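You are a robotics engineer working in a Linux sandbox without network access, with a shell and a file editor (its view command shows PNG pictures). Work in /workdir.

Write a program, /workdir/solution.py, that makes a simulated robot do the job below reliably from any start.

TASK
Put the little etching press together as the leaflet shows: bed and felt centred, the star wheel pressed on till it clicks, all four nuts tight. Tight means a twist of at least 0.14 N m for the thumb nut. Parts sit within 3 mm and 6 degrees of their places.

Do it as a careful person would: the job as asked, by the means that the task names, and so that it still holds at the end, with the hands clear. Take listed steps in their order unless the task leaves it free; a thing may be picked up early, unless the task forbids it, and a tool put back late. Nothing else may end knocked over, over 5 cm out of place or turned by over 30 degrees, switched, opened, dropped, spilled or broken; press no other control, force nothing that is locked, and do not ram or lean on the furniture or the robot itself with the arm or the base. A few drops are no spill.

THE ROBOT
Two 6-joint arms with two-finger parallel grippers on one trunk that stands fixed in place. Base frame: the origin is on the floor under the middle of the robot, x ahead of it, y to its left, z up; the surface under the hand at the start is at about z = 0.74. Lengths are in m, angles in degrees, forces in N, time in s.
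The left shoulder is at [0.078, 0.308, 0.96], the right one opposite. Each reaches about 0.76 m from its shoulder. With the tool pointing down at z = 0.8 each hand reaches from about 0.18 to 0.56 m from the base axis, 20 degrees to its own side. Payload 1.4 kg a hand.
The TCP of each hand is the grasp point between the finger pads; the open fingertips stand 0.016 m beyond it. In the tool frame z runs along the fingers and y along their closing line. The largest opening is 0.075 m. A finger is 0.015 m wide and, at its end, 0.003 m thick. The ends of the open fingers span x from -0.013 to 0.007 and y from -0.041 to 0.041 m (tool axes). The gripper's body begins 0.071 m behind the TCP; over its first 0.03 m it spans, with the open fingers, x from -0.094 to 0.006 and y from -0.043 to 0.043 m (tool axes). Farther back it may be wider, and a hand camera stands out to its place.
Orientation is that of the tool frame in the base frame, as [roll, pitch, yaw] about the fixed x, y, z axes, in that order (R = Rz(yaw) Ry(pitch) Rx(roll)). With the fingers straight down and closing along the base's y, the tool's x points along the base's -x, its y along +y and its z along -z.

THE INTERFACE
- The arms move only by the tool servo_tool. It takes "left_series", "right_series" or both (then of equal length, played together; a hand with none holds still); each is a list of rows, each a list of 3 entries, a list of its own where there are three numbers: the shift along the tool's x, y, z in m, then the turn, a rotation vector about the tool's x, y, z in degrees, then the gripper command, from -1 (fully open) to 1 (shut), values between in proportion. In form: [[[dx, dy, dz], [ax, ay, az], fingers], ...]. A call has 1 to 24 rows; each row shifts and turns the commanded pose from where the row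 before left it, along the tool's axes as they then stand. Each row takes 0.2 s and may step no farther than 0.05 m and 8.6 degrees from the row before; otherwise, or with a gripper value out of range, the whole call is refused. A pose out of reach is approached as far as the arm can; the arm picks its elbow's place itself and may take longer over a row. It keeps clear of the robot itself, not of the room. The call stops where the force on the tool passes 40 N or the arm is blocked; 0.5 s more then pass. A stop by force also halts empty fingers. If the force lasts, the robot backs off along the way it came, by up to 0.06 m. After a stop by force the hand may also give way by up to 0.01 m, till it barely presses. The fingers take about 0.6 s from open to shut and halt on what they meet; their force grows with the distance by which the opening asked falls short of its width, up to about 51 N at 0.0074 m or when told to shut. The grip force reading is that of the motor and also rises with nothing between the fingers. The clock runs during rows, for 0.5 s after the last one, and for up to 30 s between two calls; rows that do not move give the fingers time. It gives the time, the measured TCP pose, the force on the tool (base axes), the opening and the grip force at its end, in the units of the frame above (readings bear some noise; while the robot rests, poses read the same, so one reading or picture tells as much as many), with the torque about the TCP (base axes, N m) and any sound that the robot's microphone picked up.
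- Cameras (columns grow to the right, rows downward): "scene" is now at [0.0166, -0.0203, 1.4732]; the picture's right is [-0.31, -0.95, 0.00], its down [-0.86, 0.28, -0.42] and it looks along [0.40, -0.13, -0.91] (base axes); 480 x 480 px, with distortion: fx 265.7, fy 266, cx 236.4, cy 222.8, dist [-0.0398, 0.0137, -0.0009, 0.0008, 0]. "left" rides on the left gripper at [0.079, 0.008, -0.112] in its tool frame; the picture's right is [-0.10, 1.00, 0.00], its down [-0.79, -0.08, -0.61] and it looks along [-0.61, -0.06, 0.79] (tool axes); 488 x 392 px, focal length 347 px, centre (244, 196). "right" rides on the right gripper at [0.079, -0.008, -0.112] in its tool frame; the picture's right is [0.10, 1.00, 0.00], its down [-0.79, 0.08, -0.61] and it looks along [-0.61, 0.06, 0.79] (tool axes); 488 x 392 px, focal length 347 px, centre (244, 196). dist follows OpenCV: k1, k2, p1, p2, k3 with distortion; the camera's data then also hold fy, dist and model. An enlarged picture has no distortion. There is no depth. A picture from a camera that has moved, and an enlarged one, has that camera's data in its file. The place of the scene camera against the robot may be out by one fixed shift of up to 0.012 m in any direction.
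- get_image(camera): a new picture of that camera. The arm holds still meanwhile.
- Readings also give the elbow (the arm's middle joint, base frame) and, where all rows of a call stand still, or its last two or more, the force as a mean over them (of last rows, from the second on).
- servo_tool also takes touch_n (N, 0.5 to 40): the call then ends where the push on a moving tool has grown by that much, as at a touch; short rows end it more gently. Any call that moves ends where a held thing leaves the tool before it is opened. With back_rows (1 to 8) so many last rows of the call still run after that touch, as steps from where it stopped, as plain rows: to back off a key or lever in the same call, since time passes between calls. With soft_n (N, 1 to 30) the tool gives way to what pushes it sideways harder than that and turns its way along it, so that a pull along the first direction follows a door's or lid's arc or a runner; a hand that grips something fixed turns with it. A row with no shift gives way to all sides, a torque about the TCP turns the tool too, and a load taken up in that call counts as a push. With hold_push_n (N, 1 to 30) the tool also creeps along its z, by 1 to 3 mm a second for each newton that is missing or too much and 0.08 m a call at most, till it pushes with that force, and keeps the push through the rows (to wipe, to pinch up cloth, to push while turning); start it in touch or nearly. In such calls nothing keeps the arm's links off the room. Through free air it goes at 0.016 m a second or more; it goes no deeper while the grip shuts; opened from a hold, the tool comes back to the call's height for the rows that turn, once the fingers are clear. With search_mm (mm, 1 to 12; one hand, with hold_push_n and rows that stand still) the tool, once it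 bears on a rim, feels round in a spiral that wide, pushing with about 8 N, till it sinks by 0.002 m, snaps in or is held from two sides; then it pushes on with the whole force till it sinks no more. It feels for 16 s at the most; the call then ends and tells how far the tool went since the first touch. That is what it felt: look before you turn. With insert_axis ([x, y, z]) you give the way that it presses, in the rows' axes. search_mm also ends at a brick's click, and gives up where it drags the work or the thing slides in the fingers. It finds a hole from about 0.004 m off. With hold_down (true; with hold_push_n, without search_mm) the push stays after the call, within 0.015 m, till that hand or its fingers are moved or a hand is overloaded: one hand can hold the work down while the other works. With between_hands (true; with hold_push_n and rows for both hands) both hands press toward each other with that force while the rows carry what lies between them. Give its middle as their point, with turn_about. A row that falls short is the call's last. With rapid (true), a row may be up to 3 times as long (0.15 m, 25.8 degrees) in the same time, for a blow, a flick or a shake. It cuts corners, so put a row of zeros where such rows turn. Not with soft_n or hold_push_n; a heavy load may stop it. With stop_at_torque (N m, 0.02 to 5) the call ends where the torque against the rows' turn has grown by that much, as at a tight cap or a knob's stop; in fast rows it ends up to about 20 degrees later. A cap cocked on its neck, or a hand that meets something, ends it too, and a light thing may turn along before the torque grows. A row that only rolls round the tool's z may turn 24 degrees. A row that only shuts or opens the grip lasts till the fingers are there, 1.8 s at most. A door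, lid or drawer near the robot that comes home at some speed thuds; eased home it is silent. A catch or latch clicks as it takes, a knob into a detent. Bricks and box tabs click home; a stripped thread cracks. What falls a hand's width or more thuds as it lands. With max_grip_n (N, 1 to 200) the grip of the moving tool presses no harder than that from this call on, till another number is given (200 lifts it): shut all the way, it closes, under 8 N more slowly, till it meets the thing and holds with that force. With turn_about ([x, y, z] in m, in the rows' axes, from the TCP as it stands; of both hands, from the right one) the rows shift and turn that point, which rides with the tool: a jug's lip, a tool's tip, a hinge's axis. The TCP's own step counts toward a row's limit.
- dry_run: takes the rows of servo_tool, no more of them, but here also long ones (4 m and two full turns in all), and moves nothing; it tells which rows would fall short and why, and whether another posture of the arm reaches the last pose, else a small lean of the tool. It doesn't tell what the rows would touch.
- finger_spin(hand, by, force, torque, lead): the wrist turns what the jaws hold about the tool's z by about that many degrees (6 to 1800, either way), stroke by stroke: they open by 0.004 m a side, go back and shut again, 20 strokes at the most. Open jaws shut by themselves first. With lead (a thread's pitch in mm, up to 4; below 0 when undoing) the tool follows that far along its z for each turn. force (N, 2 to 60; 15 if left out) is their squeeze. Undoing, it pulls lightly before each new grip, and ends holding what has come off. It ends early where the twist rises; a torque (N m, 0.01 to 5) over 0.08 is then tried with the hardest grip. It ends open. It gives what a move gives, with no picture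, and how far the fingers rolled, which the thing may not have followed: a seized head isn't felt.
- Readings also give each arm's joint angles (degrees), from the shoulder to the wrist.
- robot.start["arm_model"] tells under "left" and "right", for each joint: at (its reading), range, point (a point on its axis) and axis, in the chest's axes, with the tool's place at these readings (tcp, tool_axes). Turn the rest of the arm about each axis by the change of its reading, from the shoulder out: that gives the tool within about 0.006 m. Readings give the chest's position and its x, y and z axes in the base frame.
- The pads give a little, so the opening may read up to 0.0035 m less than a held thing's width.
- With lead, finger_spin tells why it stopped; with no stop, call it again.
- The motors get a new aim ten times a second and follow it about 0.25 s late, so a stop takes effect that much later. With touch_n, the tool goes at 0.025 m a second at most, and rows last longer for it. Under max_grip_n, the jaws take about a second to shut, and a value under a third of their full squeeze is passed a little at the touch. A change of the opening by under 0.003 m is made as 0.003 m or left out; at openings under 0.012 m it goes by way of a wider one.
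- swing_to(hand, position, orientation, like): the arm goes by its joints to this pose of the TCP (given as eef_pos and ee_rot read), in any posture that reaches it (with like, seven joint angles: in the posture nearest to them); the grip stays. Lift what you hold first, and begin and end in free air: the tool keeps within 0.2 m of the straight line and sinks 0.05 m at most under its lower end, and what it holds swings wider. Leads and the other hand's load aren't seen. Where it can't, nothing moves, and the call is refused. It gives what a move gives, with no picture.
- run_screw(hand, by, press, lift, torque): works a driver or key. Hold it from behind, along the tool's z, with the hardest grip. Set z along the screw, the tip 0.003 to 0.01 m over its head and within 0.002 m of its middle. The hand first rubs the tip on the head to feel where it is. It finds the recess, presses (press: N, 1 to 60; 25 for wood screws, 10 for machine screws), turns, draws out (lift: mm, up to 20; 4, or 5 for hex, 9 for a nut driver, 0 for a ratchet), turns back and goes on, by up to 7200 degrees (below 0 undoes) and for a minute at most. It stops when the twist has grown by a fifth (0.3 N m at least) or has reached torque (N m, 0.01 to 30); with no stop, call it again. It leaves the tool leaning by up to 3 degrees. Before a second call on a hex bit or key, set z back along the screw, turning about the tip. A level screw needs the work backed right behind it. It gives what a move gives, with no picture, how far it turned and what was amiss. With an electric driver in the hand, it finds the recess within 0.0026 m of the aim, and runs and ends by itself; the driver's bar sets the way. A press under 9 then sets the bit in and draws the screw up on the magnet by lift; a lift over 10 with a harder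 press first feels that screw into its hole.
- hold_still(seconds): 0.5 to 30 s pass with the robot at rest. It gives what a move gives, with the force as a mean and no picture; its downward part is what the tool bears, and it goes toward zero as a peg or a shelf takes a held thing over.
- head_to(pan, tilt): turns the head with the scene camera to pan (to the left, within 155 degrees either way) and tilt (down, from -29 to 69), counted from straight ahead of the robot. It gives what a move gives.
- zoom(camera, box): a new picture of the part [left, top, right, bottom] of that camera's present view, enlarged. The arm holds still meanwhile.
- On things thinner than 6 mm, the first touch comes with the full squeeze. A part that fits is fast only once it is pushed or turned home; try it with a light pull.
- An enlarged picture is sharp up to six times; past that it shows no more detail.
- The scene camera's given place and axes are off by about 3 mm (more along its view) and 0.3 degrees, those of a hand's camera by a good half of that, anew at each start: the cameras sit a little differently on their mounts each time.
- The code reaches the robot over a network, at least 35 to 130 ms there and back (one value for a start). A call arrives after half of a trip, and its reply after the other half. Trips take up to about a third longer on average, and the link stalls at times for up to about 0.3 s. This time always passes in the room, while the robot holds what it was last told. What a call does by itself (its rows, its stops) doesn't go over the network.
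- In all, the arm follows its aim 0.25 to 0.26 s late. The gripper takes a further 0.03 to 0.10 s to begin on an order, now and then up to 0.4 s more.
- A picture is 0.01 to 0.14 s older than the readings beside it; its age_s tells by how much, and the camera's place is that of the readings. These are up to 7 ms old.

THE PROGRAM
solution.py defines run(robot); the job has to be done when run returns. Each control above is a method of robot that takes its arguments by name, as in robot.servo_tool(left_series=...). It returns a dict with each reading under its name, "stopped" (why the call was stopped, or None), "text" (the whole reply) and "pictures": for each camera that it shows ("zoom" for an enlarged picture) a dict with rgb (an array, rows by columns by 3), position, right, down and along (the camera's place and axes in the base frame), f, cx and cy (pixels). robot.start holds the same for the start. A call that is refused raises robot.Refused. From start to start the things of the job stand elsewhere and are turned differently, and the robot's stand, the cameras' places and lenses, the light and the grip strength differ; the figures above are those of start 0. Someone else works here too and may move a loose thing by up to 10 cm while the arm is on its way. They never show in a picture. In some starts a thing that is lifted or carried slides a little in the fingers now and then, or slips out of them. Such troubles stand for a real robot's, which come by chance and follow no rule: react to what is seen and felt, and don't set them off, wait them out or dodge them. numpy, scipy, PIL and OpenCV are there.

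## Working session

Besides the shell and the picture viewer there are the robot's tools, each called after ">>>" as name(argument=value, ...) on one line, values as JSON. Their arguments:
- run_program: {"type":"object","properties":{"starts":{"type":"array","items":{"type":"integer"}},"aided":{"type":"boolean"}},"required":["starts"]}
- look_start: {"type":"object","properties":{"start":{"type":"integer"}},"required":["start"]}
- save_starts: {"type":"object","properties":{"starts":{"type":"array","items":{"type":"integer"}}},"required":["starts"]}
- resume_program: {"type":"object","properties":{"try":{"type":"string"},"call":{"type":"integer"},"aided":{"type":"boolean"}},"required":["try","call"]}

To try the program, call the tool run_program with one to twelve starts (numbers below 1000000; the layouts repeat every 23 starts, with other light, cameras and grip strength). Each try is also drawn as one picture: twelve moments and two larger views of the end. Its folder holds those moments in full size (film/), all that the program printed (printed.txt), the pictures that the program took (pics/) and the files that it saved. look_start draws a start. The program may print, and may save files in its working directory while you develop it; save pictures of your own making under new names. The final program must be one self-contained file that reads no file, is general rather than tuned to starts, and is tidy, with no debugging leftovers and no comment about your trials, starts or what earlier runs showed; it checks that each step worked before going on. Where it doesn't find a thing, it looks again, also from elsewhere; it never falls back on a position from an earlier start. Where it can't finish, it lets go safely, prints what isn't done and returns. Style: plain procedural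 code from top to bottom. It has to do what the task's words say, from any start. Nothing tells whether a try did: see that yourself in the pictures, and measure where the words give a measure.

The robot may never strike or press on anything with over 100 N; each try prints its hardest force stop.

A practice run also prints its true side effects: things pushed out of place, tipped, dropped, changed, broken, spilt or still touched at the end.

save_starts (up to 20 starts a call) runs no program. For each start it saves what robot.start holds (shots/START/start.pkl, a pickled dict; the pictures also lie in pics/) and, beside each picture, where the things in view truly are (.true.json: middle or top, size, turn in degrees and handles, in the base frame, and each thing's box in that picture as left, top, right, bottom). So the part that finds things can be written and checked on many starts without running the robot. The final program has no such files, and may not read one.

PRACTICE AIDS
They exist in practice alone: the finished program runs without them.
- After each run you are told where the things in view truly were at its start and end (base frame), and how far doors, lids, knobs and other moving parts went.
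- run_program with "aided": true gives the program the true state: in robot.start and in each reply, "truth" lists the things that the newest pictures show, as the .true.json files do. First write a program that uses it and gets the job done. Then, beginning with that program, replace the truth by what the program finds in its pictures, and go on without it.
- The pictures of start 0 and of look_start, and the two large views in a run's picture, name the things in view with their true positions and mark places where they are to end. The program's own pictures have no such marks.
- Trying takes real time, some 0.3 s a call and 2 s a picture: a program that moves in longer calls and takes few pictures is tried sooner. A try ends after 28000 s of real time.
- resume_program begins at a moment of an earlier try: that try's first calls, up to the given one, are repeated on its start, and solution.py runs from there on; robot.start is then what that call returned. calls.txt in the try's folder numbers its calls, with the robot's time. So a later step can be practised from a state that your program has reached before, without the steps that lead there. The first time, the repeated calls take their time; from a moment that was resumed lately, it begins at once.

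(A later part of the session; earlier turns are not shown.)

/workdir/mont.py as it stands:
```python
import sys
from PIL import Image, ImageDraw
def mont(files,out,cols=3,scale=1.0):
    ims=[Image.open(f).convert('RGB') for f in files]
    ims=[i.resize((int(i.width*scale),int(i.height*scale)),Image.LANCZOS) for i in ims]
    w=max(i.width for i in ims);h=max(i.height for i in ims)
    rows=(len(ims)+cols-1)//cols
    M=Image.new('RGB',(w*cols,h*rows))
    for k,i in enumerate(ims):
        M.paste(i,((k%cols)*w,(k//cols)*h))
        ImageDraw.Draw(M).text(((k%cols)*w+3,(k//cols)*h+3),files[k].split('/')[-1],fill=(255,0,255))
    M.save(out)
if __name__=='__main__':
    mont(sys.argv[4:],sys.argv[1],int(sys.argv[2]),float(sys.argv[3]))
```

```bash
cd /workdir; grep -vE "^\S+ \S+    (slide|see)" runs/029_start0/printed.txt | cut -c1-170 | head -150
```

```text
[33 t74] [[33.13 33.21]
 [ 0.   39.28]] [array([ 436.  , -409.25,  740.  ]), array([431.19, 117.6 , 740.  ])] []
[33 t74] checkpoint 
[33 t74] better_stances [array([338., -80.,   0.]), array([368., -80.,   0.])] 
[41 t117] grip nut right True cost 7.1 open 22.7 hold [  0.  -0.  16. 166. -69.   0.] lean 0 
[48 t134]   STOP servo_tool stopped in row 7 (right hand): touch
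[51 t136] put_down [ 360. -620.  747.   -0.   -0. -150.] 
[51 t136] better_stances [array([338., -80.,   0.]), array([368., -80.,   0.])] 
[64 t164] grip base left True cost 6.0 open 18.0 hold [-78.  43.  51.  98.  98. -45.] lean 50 
[73 t179] grip base right True cost 4.0 open 9.9 hold [ 76. -35.  56.   0. 180.   0.] lean 0 
[74 t181] together n 8 None [(array([-2.4, -6.1, 14.1, -2.1,  0.9, -0.7]), array([  2.2,  -3.1, -12.8])), (array([-2.2, -4.1, 14.3, -1.3,  0.5, -0. ]), array([ -2.5,   1.
[75 t182] together n 5 None [(array([-3. , -3.6,  2.9, -1.4,  1. , -0.7]), array([  0.8,  -0.3, -12.7])), (array([-2.3, -1.7,  1.8, -0.4,  0.2,  0.1]), array([ -0.4,   1.
[76 t186] together n 13 None [(array([ 0.3, -2.6, -0.2, -0.9,  0.3,  0.7]), array([  1.4,  -5.2, -11.5])), (array([ 1.1,  1.5, -3.2,  0.5, -0.2,  1.1]), array([  5.8,   4
[77 t187] together n 4 None [(array([-0.1, -2.1, -0.4, -0.5,  0.3,  0.2]), array([  2.8,  -4.7, -10.2])), (array([ 1.6,  1.8, -3.3,  0.7, -0.3,  1. ]), array([ -5.1,   0.
[78 t190] together n 12 None [(array([ 0.7, -4.6,  3. , -1.5,  0.4,  0.2]), array([5.3, 4.1, 3.9])), (array([-3.2, -2.9,  0.7, -0.3, -0.2,  0.8]), array([ 1.5,  4.1, -7. 
[84 t196] haul miss [-1.  -4.8  0.  -0.  -0.   0.8] 
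[84 t196] better_stances [] 
[84 t196] checkpoint base
[90 t218] grip cheek left False cost 1.5 open 38.0 hold [ 23.   6. 110. 110. 110. -30.] lean 29 
[90 t218] checkpoint cheek
[102 t231] grip cheek left True cost 0.7 open 32.3 hold [-23.   5. 111. 116. 116. -21.] lean 20 
[108 t240] measure True cheek miss [   1.8   -4.8 -142.7   -1.8   -0.5   -0.5] in hand [  33.   22.  107. -116. -116.   20.] 
[111 t242] measure True cheek miss [   2.6   -0.3 -145.3   -0.4   -0.4   -0.1] in hand [  32.   22.  107. -116. -116.   20.] 
[114 t245] line_up miss [  -0.2    0.7 -143.     0.2    0.1    0.2] 
[115 t247]   STOP servo_tool stopped in row 7 (left hand): touch
[117 t247] measure True cheek miss [   0.5   -0.1 -121.4    0.1    0.2    0.8] in hand [  32.   22.  107. -116. -116.   20.] 
[118 t260] feel_in None F [-0.2   0.23 -1.54] miss [  1.1   0.3 -42.6  -0.6  -0.4   0.7] 
[120 t260] measure True cheek miss [  0.8  -0.7 -43.   -0.4  -0.3   0.1] in hand [  32.   22.  106. -117. -116.   20.] 
[121 t264]   STOP servo_tool stopped in row 11 (left hand): touch
[123 t264] measure True cheek miss [ 0.6  0.2 -0.7  0.1 -0.2  0.2] in hand [  32.   22.  106. -117. -117.   20.] 
[123 t264] lower True drop 0.0 miss [ 0.6  0.2 -0.7  0.1 -0.2  0.2] 
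[127 t267] measure True cheek miss [ 0.4 -0.2 -0.5  0.3 -0.   0.3] in hand  
[127 t267] release 0 [('cheek', array([ 0.4, -0.2, -0.5,  0.3, -0. ,  0.3]))] 
[127 t267] checkpoint cheek
[136 t283]   STOP servo_tool stopped in row 4 (left hand): touch
[137 t284] grip cheek left False cost 1.6 open 37.3 hold [-23.   6. 110. 110. 110. -30.] lean 31 
[137 t284] checkpoint cheek
[148 t295] grip cheek left True cost 1.6 open 32.4 hold [-23.   6. 110. 110. 110. -30.] lean 31 
[154 t307] measure True cheek miss [   8.    -4.4 -150.    -1.5   -1.7   -0.3] in hand [  55.   21.   98. -109. -109.   31.] 
[158 t310] measure True cheek miss [  -1.2   -1.5 -145.9    0.4    0.8   -0.3] in hand [  52.   23.   97. -110. -110.   31.] 
[161 t313] line_up miss [  -0.8    0.4 -142.7    0.1    0.     0.3] 
[162 t314]   STOP servo_tool stopped in row 3 (left hand): touch
[164 t314] measure True cheek miss [   2.3   -4.  -137.9   -0.6   -0.4    0.3] in hand [  52.   23.   97. -110. -111.   31.] 
[165 t332]   TEXT servo_tool the left tool went since the first touch: [-0.0006, 0.0002, -0.0004]
[165 t332] feel_in None F [0.02 1.54 6.88] miss [   0.9   -1.1 -137.5    0.7    0.9   -0. ] 
[167 t332] measure True cheek miss [   0.9   -3.2 -137.7   -0.     0.7    0. ] in hand [  54.   23.   96. -109. -110.   31.] 
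[168 t334]   STOP servo_tool stopped in row 2 (left hand): touch
[170 t334] measure True cheek miss [   0.4   -3.2 -137.8    0.     0.9   -0.1] in hand [  54.   23.   96. -109. -110.   31.] 
[170 t334] lower False drop 0.0 miss [   0.4   -3.2 -137.8    0.     0.9   -0.1] 
[173 t340] measure True cheek miss [   2.5   -5.2 -147.1   -2.2    0.6    4.2] in hand [  54.   22.   95. -104. -113.   32.] 
[178 t348] measure True cheek miss [   1.8   -1.3 -142.8    0.7   -1.4   -4.6] in hand [  54.   23.   97. -109. -110.   31.] 
[181 t352] line_up miss [   1.4   -0.4 -140.9   -0.3   -0.2    0.3] 
[182 t353]   STOP servo_tool stopped in row 3 (left hand): touch
[184 t353] measure True cheek miss [   3.4   -2.3 -137.3   -0.6   -0.5    0.3] in hand [  54.   23.   97. -109. -110.   31.] 
[185 t370]   TEXT servo_tool the left tool went since the first touch: [-0.0008, 0.0001, -0.0004]
[185 t370] feel_in None F [-0.18  1.5   6.82] miss [   1.2   -0.2 -137.2    0.9    1.    -0.5] 
[187 t370] measure True cheek miss [   0.9   -0.9 -137.1    0.6    1.    -0.8] in hand [  54.   23.   96. -109. -110.   32.] 
[188 t372]   STOP servo_tool stopped in row 3 (left hand): touch
[190 t372] measure True cheek miss [   1.5   -0.5 -137.2    1.2    1.1   -0.9] in hand [  54.   23.   96. -109. -110.   32.] 
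[190 t372] lower False drop 0.0 miss [   1.5   -0.5 -137.2    1.2    1.1   -0.9] 
[193 t379] measure True cheek miss [   3.7   -6.5 -145.9   -2.5   -0.5    0.7] in hand [  56.   21.   95. -107. -110.   32.] 
[198 t386] measure True cheek miss [   0.2   -0.1 -143.2    0.8   -0.2   -1.3] in hand [  54.   23.   96. -109. -110.   32.] 
[201 t390] line_up miss [   2.1    0.4 -142.8   -0.2   -0.3    0.4] 
[202 t391]   STOP servo_tool stopped in row 3 (left hand): touch
[204 t391] measure True cheek miss [   5.1   -2.7 -137.3   -0.6   -0.7    0.4] in hand [  54.   23.   96. -109. -110.   32.] 
[205 t408]   TEXT servo_tool the left tool went since the first touch: [-0.0006, 0.0003, -0.0006]
[205 t408] feel_in None F [-0.33  1.61  6.79] miss [   3.8   -1.1 -136.5    0.4    0.5   -0.3] 
[207 t408] measure True cheek miss [   3.8   -3.5 -137.1   -0.6    0.3   -0.4] in hand [  56.   23.   95. -109. -109.   32.] 
[208 t410]   STOP servo_tool stopped in row 3 (left hand): touch
[210 t410] measure True cheek miss [   2.3   -3.2 -135.3    0.4    1.7   -0.6] in hand [  58.   26.   96. -109. -110.   34.] 
[211 t428]   TEXT servo_tool the left tool went since the first touch: [0.0017, 0.0003, -0.0002]
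[211 t428] feel_in None F [0.02 1.52 6.61] miss [  -0.1   -0.9 -133.9    1.9    1.7   -0.6] 
[213 t428] measure True cheek miss [   2.6   -2.1 -135.9    0.8    0.1   -0. ] in hand [  57.   23.   94. -108. -109.   33.] 
[214 t429]   STOP servo_tool stopped in row 2 (left hand): touch
[216 t429] measure True cheek miss [   2.2   -1.9 -136.7    1.     0.3   -0. ] in hand [  57.   23.   94. -108. -109.   33.] 
[216 t429] lower False drop 0.0 miss [   2.2   -1.9 -136.7    1.     0.3   -0. ] 
[219 t436] measure True cheek miss [   4.7   -5.8 -145.1    0.7   -0.8    2.7] in hand [  59.   20.   94. -106. -112.   31.] 
[224 t443] measure True cheek miss [  -1.5    3.4 -146.2   -1.7   -0.    -2.4] in hand [  57.   22.   94. -108. -109.   33.] 
[227 t446] line_up miss [   0.3   -0.7 -143.5   -0.1   -0.1    0.2] 
[228 t448]   STOP servo_tool stopped in row 3 (left hand): touch
[230 t448] measure True cheek miss [   1.6   -1.9 -137.1   -0.3   -0.2   -0. ] in hand [  57.   23.   94. -108. -108.   33.] 
[231 t454]   STOP servo_tool stopped in row 3 (left hand): it sank and bears again, or is held from two sides
[231 t454]   TEXT servo_tool the left tool went since the first touch: [0.001, -0.0016, -0.0171]
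[231 t454] feel_in stopped in row 3 (left hand): it sank and bears again, or is F [-0.35  0.95  5.38] miss [  -1.    -1.4 -120.2   -0.6    0.3   -0.4] 
[233 t454] measure True cheek miss [  -0.4   -0.3 -119.7    0.     0.2   -0.2] in hand [  56.   23.   95. -109. -109.   32.] 
[237 t461] measure True cheek miss [-0.   0.7 -0.2  0.2  0.3 -0.1] in hand [  56.   23.   95. -109. -108.   32.] 
[237 t461] lower True drop 0.0 miss [-0.   0.7 -0.2  0.2  0.3 -0.1] 
[241 t465] measure True cheek miss [ 0.5  0.8 -0.6  0.1  0.1  0.5] in hand  
[241 t465] release 1 [('cheek', array([ 0.5,  0.8, -0.6,  0.1,  0.1,  0.5]))] 
[241 t465] checkpoint cheek
[256 t500] grip guide right True cost 8.5 open 12.6 hold [  0.   2.  15. 122. 122. -11.] lean 9 
[262 t511] measure True guide miss [  4.   -1.9 -32.7   0.2   0.    1.1] in hand [   1.    1.   13. -121. -125.   16.] 
[266 t515] measure True guide miss [ -0.1  -1.  -19.1  -1.6   0.   -1.2] in hand [   1.    1.   13. -124. -126.   18.] 
[267 t517] line_up miss [  0.1   0.2 -16.3  -0.1   0.   -1.1] 
[270 t519] measure True guide miss [-1.1 -0.5 -1.8  0.2  0.  -0.2] in hand [   1.    1.   12. -124. -126.   19.] 
[270 t519] lower True drop 0.0 miss [-1.1 -0.5 -1.8  0.2  0.  -0.2] 
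[274 t523] measure True guide miss [ 0.   0.1 -1.7  2.4  0.   0.1] in hand  
[274 t523] release 0 [('guide', array([ 0. ,  0.1, -1.7,  2.4,  0. ,  0.1]))] 
[274 t523] checkpoint guide
[285 t546] grip guide left True cost 7.1 open 12.6 hold [  0.  -1.  15. 127. 127.  -0.] lean 2 
[291 t556] measure True guide miss [  0.2  -2.  -24.5  -0.3   0.   -1. ] in hand [ -2.  -1.  16. 126. 127.   3.] 
[295 t559] measure True guide miss [ -3.4  -2.2 -14.4  -0.6   0.    0.3] in hand [ -2.  -1.  16. 126. 126.   3.] 
[298 t563] line_up miss [ -0.2  -0.1 -16.3  -0.1   0.   -0.1] 
[299 t564]   STOP servo_tool stopped in row 3 (left hand): touch
[301 t564] measure True guide miss [  2.1  -1.5 -13.9  -0.6   0.    0.2] in hand [ -2.  -1.  16. 126. 127.   3.] 
[302 t576]   STOP servo_tool stopped in row 3 (left hand): it sank and bears again, or is held from two sides
[302 t576]   TEXT servo_tool the left tool went since the first touch: [0.0021, -0.0006, -0.0056]
[302 t576] feel_in stopped in row 3 (left hand): it sank and bears again, or is F [0.41 0.13 8.44] miss [ 0.6  0.5 -8.8 -2.2  0.   0.7] 
[304 t576] measure True guide miss [  1.1  -3.6  -8.7 -10.5   0.   -1.9] in hand [  -1.   -1.   15. -123. -124.    6.] 
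[305 t577]   STOP servo_tool stopped in row 2 (left hand): touch
[307 t577] measure True guide miss [ 1.  -0.2 -8.6 -8.9  0.  -0.9] in hand [  -2.   -1.   15. -124. -125.    5.] 
[308 t596]   TEXT servo_tool the left tool went since the first touch: [0.0001, -0.0001, -0.0012]
[308 t596] feel_in None F [-0.14 -0.01  8.98] miss [-0.6  0.1 -6.2 -9.9  0.  -0. ] 
[310 t596] measure True guide miss [-0.3 -1.  -6.3 -8.8  0.   0.5] in hand [  -2.   -1.   15. -125. -126.    4.] 
[311 t598]   STOP servo_tool stopped in row 4 (left hand): touch
[313 t598] measure True guide miss [-0.4  1.7 -4.6 -8.4  0.   0.8] in hand [  -4.   -2.   17. -122. -124.    7.] 
[314 t616]   TEXT servo_tool the left tool went since the first touch: [-0.0002, 0.0001, -0.0074]
[314 t616] feel_in None F [-2.43  1.07  8.92] miss [-3.2  0.1  2.5 -9.   0.  -2. ] 
[316 t616] measure True guide miss [ -1.   -2.1   3.1 -11.3   0.   -1.6] in hand [  -1.   -2.   18. -120. -123.    8.] 
[319 t618] measure True guide miss [ 0.1 -1.8  0.3 -0.3  0.  -0.2] in hand [  -1.   -2.   14. -116. -116.   -3.] 
[319 t618] lower True drop 0.0 miss [ 0.1 -1.8  0.3 -0.3  0.  -0.2] cpu5
[323 t621] measure True guide miss [ 0.  -0.7 -1.4 -2.   0.  -0.4] in hand  
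[323 t621] release 1 [('guide', array([ 0. , -0.7, -1.4, -2. ,  0. , -0.4]))] 
[323 t621] checkpoint guide
[337 t650] grip drive right True cost 17.4 open 29.4 hold [   0.  -11.   12. -122.  122.   11.] lean 10 
[343 t660] measure True drive miss [ 14.3   2.5 -94.2   0.7   0.   -0.9] in hand [ -10.    1.   14.  122. -123.  -10.] 
[347 t664] measure True drive miss [  0.2   0.8 -90.1   2.2   0.    0.9] in hand [  -9.    1.   13.  120. -120.  -10.] 
[350 t668] line_up miss [ -0.6   1.4 -88.3   0.2   0.    0.1] 
[351 t670]   STOP servo_tool stopped in row 3 (right hand): touch
[353 t670] measure True drive miss [ -0.4   0.9 -82.2   0.5   0.   -0. ] in hand [ -10.    1.   14.  120. -120.  -10.] 
[354 t675]   STOP servo_tool stopped in row 3 (right hand): it sank and bears again, or is held from two sides
[354 t675]   TEXT servo_tool the right tool went since the first touch: [-0.0034, 0.0008, -0.0092]
[354 t675] feel_in stopped in row 3 (right hand): it sank and bears again, or i F [-3.22  0.81  5.84] miss [  2.2   0.  -73.1  -0.6   0.   -0.4] 
[356 t675] measure True drive miss [  4.3  -3.3 -76.7  -1.2   0.    0.9] in hand [ -13.   -0.   10.  121. -118.  -10.] 
[357 t678]   STOP servo_tool stopped in row 2 (right hand): touch
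[359 t678] measure True drive miss [  4.1  -3.3 -76.7  -1.1   0.    1.1] in hand [ -13.   -0.   10.  121. -118.  -11.] 
[360 t692]   STOP servo_tool stopped in row 3 (right hand): it sank and bears again, or is held from two sides
[360 t692]   TEXT servo_tool the right tool went since the first touch: [0.0027, -0.0018, -0.0562]
[360 t692] feel_in stopped in row 3 (right hand): it sank and bears again, or i F [-1.65 -0.28  4.59] miss [  2.2  -5.5 -21.2   0.2   0.    2.7] 
[362 t692] measure True drive miss [  3.8  -2.5 -20.5  -4.7   0.   -0.8] in hand [ -11.    0.    9.  123. -123.   -4.] 
[363 t695]   STOP servo_tool stopped in row 3 (right hand): touch
[365 t695] measure True drive miss [  3.1  -2.3 -23.   -3.3   0.   -0.6] in hand [ -11.    0.    9.  124. -123.   -4.] 
[365 t695] lower True drop 30.0 miss [  3.1  -2.3 -23.   -3.3   0.   -0.6] cpu6
[369 t700] measure True drive miss [ 0.   1.2 -1.   0.7  0.   0.3] in hand  
[369 t700] release 0 [('drive', array([ 0. ,  1.2, -1. ,  0.7,  0. ,  0.3]))] 
[369 t700] checkpoint drive
[378 t718] grip wheel right True cost 5.1 open 20.5 hold [ -5.   5.  31.  54. 131. -20.] lean 40 
[384 t730] measure True wheel miss [ 2.6 28.3 -0.8  1.5  0.  -0.6] in hand [  12.    0.   27.  -54. -131.   20.] 
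[387 t732] measure True wheel miss [-0.1 19.6  1.   0.1  0.  -0.1] in hand [  12.    1.   27.  -54. -131.   20.] 
[390 t737] line_up miss [ 0.  15.7  0.7 -0.1  0.   0.1] 
```

```bash
cd /workdir && awk '{gsub(/\[/,"",$1); if ($1+0>=152 && $1+0<=184) print}' runs/029_start0/printed.txt | grep -v "n0 " | cut -c1-140; grep -vE "^\S+ \S+    (slide|see)" runs/029_start0/printed.txt | cut -c1-170 | sed -n '151,175p'
```

```text
153 t307] see left base False 0.00 n0
153 t307] see left cheek False 0.00 n0
153 t307] see left cheek True 0.84 n447 s0.6 [-0. -0.1 -0.1 -0.1 -0. -0.1]
154 t307] see scene base True 0.76 n711 s3.6 [-3.5 0.4 6.3 0.2 0.4 -0.1]
154 t307] see scene cheek True 0.81 n349 s2.4 [-0.4 0.3 1.5 0.4 -0.1 -0.2]
154 t307] see scene cheek True 0.80 n177 s1.2 [-0.3 0.7 -5.2 1.3 1. -0.4]
154 t307] measure True cheek miss [ 8. -4.4 -150. -1.5 -1.7 -0.3] in hand [ 55. 21. 98. -109. -109. 31.]
155 t309] slide left miss [ 3.2 -2.1 3.8 -1.4 -0.8 0.2] F [ 3.9 -5.2 -1.1]
156 t310] slide left miss [-0.6 -0.9 0.1 -0.5 -0.1 0. ] F [ 3.4 -5.2 0.1]
157 t310] see left base False 0.00 n0
157 t310] see left cheek False 0.00 n0
157 t310] see left cheek True 0.84 n449 s0.6 [ 2. -1.2 2.2 -1.2 -0.9 0.4]
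158 t310] see scene base True 0.76 n731 s3.5 [-3.2 0.6 6.2 0.1 0.4 0. ]
158 t310] see scene cheek True 0.80 n349 s1.7 [-0.6 0.1 1.5 0.3 -0.1 -0. ]
158 t310] see scene cheek True 0.76 n157 s3.0 [-0.2 0.5 -3.8 0.6 0. -0.1]
158 t310] measure True cheek miss [ -1.2 -1.5 -145.9 0.4 0.8 -0.3] in hand [ 52. 23. 97. -110. -110. 31.]
159 t311] slide left miss [-3.4 1.4 -5.4 1.1 1.3 -0.3] F [-3.2 4. -5.9]
160 t312] slide left miss [-2.1 0.7 -0. 0.1 0.3 -0.2] F [-3.8 5. -5.1]
161 t313] slide left miss [-0.8 0.2 0.3 0.1 0. 0.3] F [-3.8 5.2 -6.6]
161 t313] line_up miss [ -0.8 0.4 -142.7 0.1 0. 0.3]
162 t314] STOP servo_tool stopped in row 3 (left hand): touch
162 t314] slide left miss [ 0.9 -2.5 -141.6 -0.6 -0.4 0.3] F [-2.8 4.3 -5.2]
163 t314] see left base False 0.00 n0
163 t314] see left cheek False 0.00 n0
163 t314] see left cheek True 0.84 n450 s0.8 [ 0.2 0.2 0.5 -0.2 -0. 0. ]
164 t314] see scene base True 0.77 n672 s3.8 [-3.5 0.5 7. 0.1 0.4 0. ]
164 t314] see scene cheek True 0.81 n361 s1.3 [-0.4 0.2 1.4 0.2 -0.1 0. ]
164 t314] see scene cheek True 0.77 n160 s2.3 [ 3.4 -0.5 -5.6 0.4 -0.1 0.1]
164 t314] measure True cheek miss [ 2.3 -4. -137.9 -0.6 -0.4 0.3] in hand [ 52. 23. 97. -110. -111. 31.]
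165 t332] TEXT servo_tool the left tool went since the first touch: [-0.0006, 0.0002, -0.0004]
165 t332] feel_in None F [0.02 1.54 6.88] miss [ 0.9 -1.1 -137.5 0.7 0.9 -0. ]
166 t332] see left base False 0.00 n0
166 t332] see left cheek False 0.00 n0
166 t332] see left cheek True 0.84 n443 s0.7 [-0.5 1.7 0.2 0.6 0.3 -0.1]
167 t332] see scene base True 0.77 n646 s3.2 [-3.3 0.4 6.6 0. 0.3 -0. ]
167 t332] see scene cheek True 0.80 n362 s1.0 [-0.1 -0. 0.4 0.2 -0. -0. ]
167 t332] see scene cheek True 0.80 n143 s2.5 [ 3.9 -0.2 -4.9 0.3 -0.1 0.1]
167 t332] measure True cheek miss [ 0.9 -3.2 -137.7 -0. 0.7 0. ] in hand [ 54. 23. 96. -109. -110. 31.]
168 t334] STOP servo_tool stopped in row 2 (left hand): touch
168 t334] slide left miss [ 1.5 -3.1 -140.7 0.2 1. -0.1] F [-2.6 4.7 -2.3]
169 t334] see left base False 0.00 n0
169 t334] see left cheek False 0.00 n0
169 t334] see left cheek True 0.83 n443 s0.2 [-0.1 0.1 0.1 -0. 0.1 -0. ]
170 t334] see scene base True 0.77 n654 s2.7 [-3. 0.5 6.1 0. 0.3 0. ]
170 t334] see scene cheek True 0.81 n361 s0.9 [-0.3 0. 0.7 0.1 -0.1 0. ]
170 t334] see scene cheek True 0.79 n146 s2.0 [ 2.1 -0.2 -4.6 0.3 0. -0.1]
170 t334] measure True cheek miss [ 0.4 -3.2 -137.8 0. 0.9 -0.1] in hand [ 54. 23. 96. -109. -110. 31.]
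170 t334] lower False drop 0.0 miss [ 0.4 -3.2 -137.8 0. 0.9 -0.1]
171 t336] slide left miss [ 0.7 -1.6 2.6 -0.9 0.1 -0.1] F [-4.4 4.4 -6.4]
173 t340] see right base True 0.75 n939 s2.1 [-0.8 -1.1 0.5 0.2 -0.1 -0. ]
173 t340] see right cheek True 0.83 n171 s1.1 [ 0. 1.2 -1.4 0. 0. -0.1]
173 t340] see right cheek True 0.77 n213 s1.2 [-1.4 1.4 1.2 1.1 -0.8 -4.2]
173 t340] measure True cheek miss [ 2.5 -5.2 -147.1 -2.2 0.6 4.2] in hand [ 54. 22. 95. -104. -113. 32.]
175 t347] slide left miss [ 2.8 -2.9 4.2 -1.2 -0.7 0.7] F [ 3.9 -4.6 0.5]
176 t348] slide left miss [ 0.8 -1.5 0.7 -0.2 -0.5 -0.4] F [ 2.7 -3.3 -1.9]
177 t348] see left base False 0.00 n0
177 t348] see left cheek False 0.00 n0
177 t348] see left cheek True 0.84 n443 s1.1 [ 1.4 -1.3 -1. -1.2 0.8 4.3]
178 t348] see scene base True 0.77 n731 s2.9 [-2.9 0.6 5.8 0.1 0.3 0. ]
178 t348] see scene cheek True 0.80 n352 s0.7 [-0.4 -0. 0.9 0.1 -0. -0. ]
178 t348] see scene cheek True 0.79 n177 s3.2 [ 0.3 -0.3 -4.1 0.5 0.1 -0.2]
178 t348] measure True cheek miss [ 1.8 -1.3 -142.8 0.7 -1.4 -4.6] in hand [ 54. 23. 97. -109. -110. 31.]
179 t350] slide left miss [-3.4 2.7 -5.1 1.2 0.8 -1.3] F [-3.8 3.8 -5.2]
180 t351] slide left miss [-0.3 0.9 -1. 0.4 0.2 0.3] F [-1.4 3. -5.3]
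181 t352] slide left miss [ 1. 0.1 2. -0.3 -0.2 0.3] F [ 1.3 -0.8 -2.4]
181 t352] line_up miss [ 1.4 -0.4 -140.9 -0.3 -0.2 0.3]
182 t353] STOP servo_tool stopped in row 3 (left hand): touch
182 t353] slide left miss [ 1.8 -1.2 -141. -0.7 -0.5 0.3] F [-3.9 3.7 -5.4]
183 t353] see left base False 0.00 n0
183 t353] see left cheek False 0.00 n0
183 t353] see left cheek True 0.84 n443 s0.6 [ 0.1 0.1 0.3 -0.2 -0. 0.2]
184 t353] see scene base True 0.77 n676 s3.0 [-2.9 0.6 5.7 0.2 0.3 -0. ]
184 t353] see scene cheek True 0.80 n362 s0.7 [-0.1 -0. 0.3 0.1 -0. 0.1]
184 t353] see scene cheek True 0.75 n161 s2.5 [ 3.7 -1.2 -6.6 0.2 -0. -0.2]
184 t353] measure True cheek miss [ 3.4 -2.3 -137.3 -0.6 -0.5 0.3] in hand [ 54. 23. 97. -109. -110. 31.]
[391 t738]   STOP servo_tool stopped in row 5 (right hand): touch
[392 t755]   TEXT servo_tool the right tool went since the first touch: [0.0003, 0.0002, 0.0003]
[392 t755] feel_in None F [-0.78 -9.08  0.77] miss [0.5 8.6 1.6 1.9 0.  0.3] 
[394 t755] measure True wheel miss [ 2.  10.5  1.6  1.6  0.   0.9] in hand [  11.    0.   25.  -54. -131.   20.] 
[395 t774]   TEXT servo_tool the right tool went since the first touch: [0.0001, 0.0, -0.0029]
[395 t774] feel_in None F [-1.14 -9.12  1.06] miss [ 2.  10.7  3.9  1.5  0.   0.8] 
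[397 t774] measure True wheel miss [2.2 9.2 2.7 1.3 0.  0.5] in hand [  13.    1.   25.  -54. -131.   20.] 
[398 t792]   TEXT servo_tool the right tool went since the first touch: [-0.0009, 0.0001, -0.0021]
[398 t792] feel_in None F [-1.06 -9.12  0.76] miss [3.2 9.4 4.5 1.3 0.  0.5] 
[400 t792] measure True wheel miss [3.2 9.4 5.1 1.1 0.  0.6] in hand [  13.    1.   25.  -54. -131.   20.] 
[401 t810]   TEXT servo_tool the right tool went since the first touch: [-0.0013, 0.0002, -0.0031]
[401 t810] feel_in None F [-1.05 -9.01  0.75] miss [4.5 9.7 8.  1.1 0.  0.6] 
[403 t810] measure True wheel miss [4.6 9.5 8.  0.5 0.  0.6] in hand [  13.    1.   25.  -54. -130.   20.] 
[408 t826] measure True wheel miss [ 2.8 18.2 -2.7 -0.5  0.  -0.5] in hand [  13.    1.   26.  -54. -130.   20.] 
[415 t841] measure True wheel miss [-2.4 18.3 -2.2 -0.7  0.  -0.4] in hand [  13.    1.   26.  -54. -130.   20.] 
[418 t845] line_up miss [-0.9 16.1  0.1  0.1  0.   0.1] 
[419 t847]   STOP servo_tool stopped in row 5 (right hand): touch
[420 t850]   STOP servo_tool stopped in row 3 (right hand): it sank and bears again, or is held from two sides
[420 t850]   TEXT servo_tool the right tool went since the first touch: [0.0012, 0.0108, 0.0005]
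[420 t850] feel_in stopped in row 3 (right hand): it sank and bears again, or i F [-0.47 -8.43  1.84] miss [-1.6 -1.8  0.1  0.7  0.   0.1] 
[422 t850] measure True wheel miss [-0.9 -1.3 -0.9 -0.4  0.   0.1] in hand [  13.    1.   25.  -53. -129.   20.] 
[423 t869]   TEXT servo_tool the right tool went since the first touch: [0.0017, 0.0004, 0.0006]
[423 t869] feel_in None F [-3.04 -9.34  1.15] miss [-2.7 -2.  -0.6  2.2  0.  -0.8] 
[425 t869] measure True wheel miss [-1.5 -0.7 -0.7  0.   0.  -0.6] in hand [  13.   -0.   24.  -52. -127.   21.] 
[426 t887]   TEXT servo_tool the right tool went since the first touch: [-0.0001, 0.0001, 0.0027]
```

```bash
cd /workdir && ls runs/029_start0/v_00[89]* runs/029_start0/v_01[3678]* runs/029_start0/v_03[89]* | xargs -n1 basename | tr '\n' ' '; cd runs/029_start0; python3 ../../mont.py /tmp/m.png 3 0.95 v_0163* v_0164* v_0173* v_0386* v_0387* v_0393*
```

```text
v_0083_right_base.jpg v_0084_scene_base.jpg v_0090_left_cheek.jpg v_0093_left_cheek.jpg v_0095_left_cheek.jpg v_0131_left_cheek.jpg v_0133_left_cheek.jpg v_0163_left_cheek.jpg v_0164_scene_cheek.jpg v_0166_left_cheek.jpg v_0167_scene_cheek.jpg v_0169_left_cheek.jpg v_0170_scene_cheek.jpg v_0173_right_cheek.jpg v_0177_left_cheek.jpg v_0178_scene_cheek.jpg v_0183_left_cheek.jpg v_0184_scene_cheek.jpg v_0186_left_cheek.jpg v_0187_scene_cheek.jpg v_0189_left_cheek.jpg v_0380_right_wheel.jpg v_0383_right_wheel.jpg v_0384_scene_wheel.jpg v_0386_right_wheel.jpg v_0387_scene_wheel.jpg v_0393_right_wheel.jpg v_0394_scene_wheel.jpg v_0396_right_wheel.jpg v_0397_scene_wheel.jpg v_0399_right_wheel.jpg 
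```

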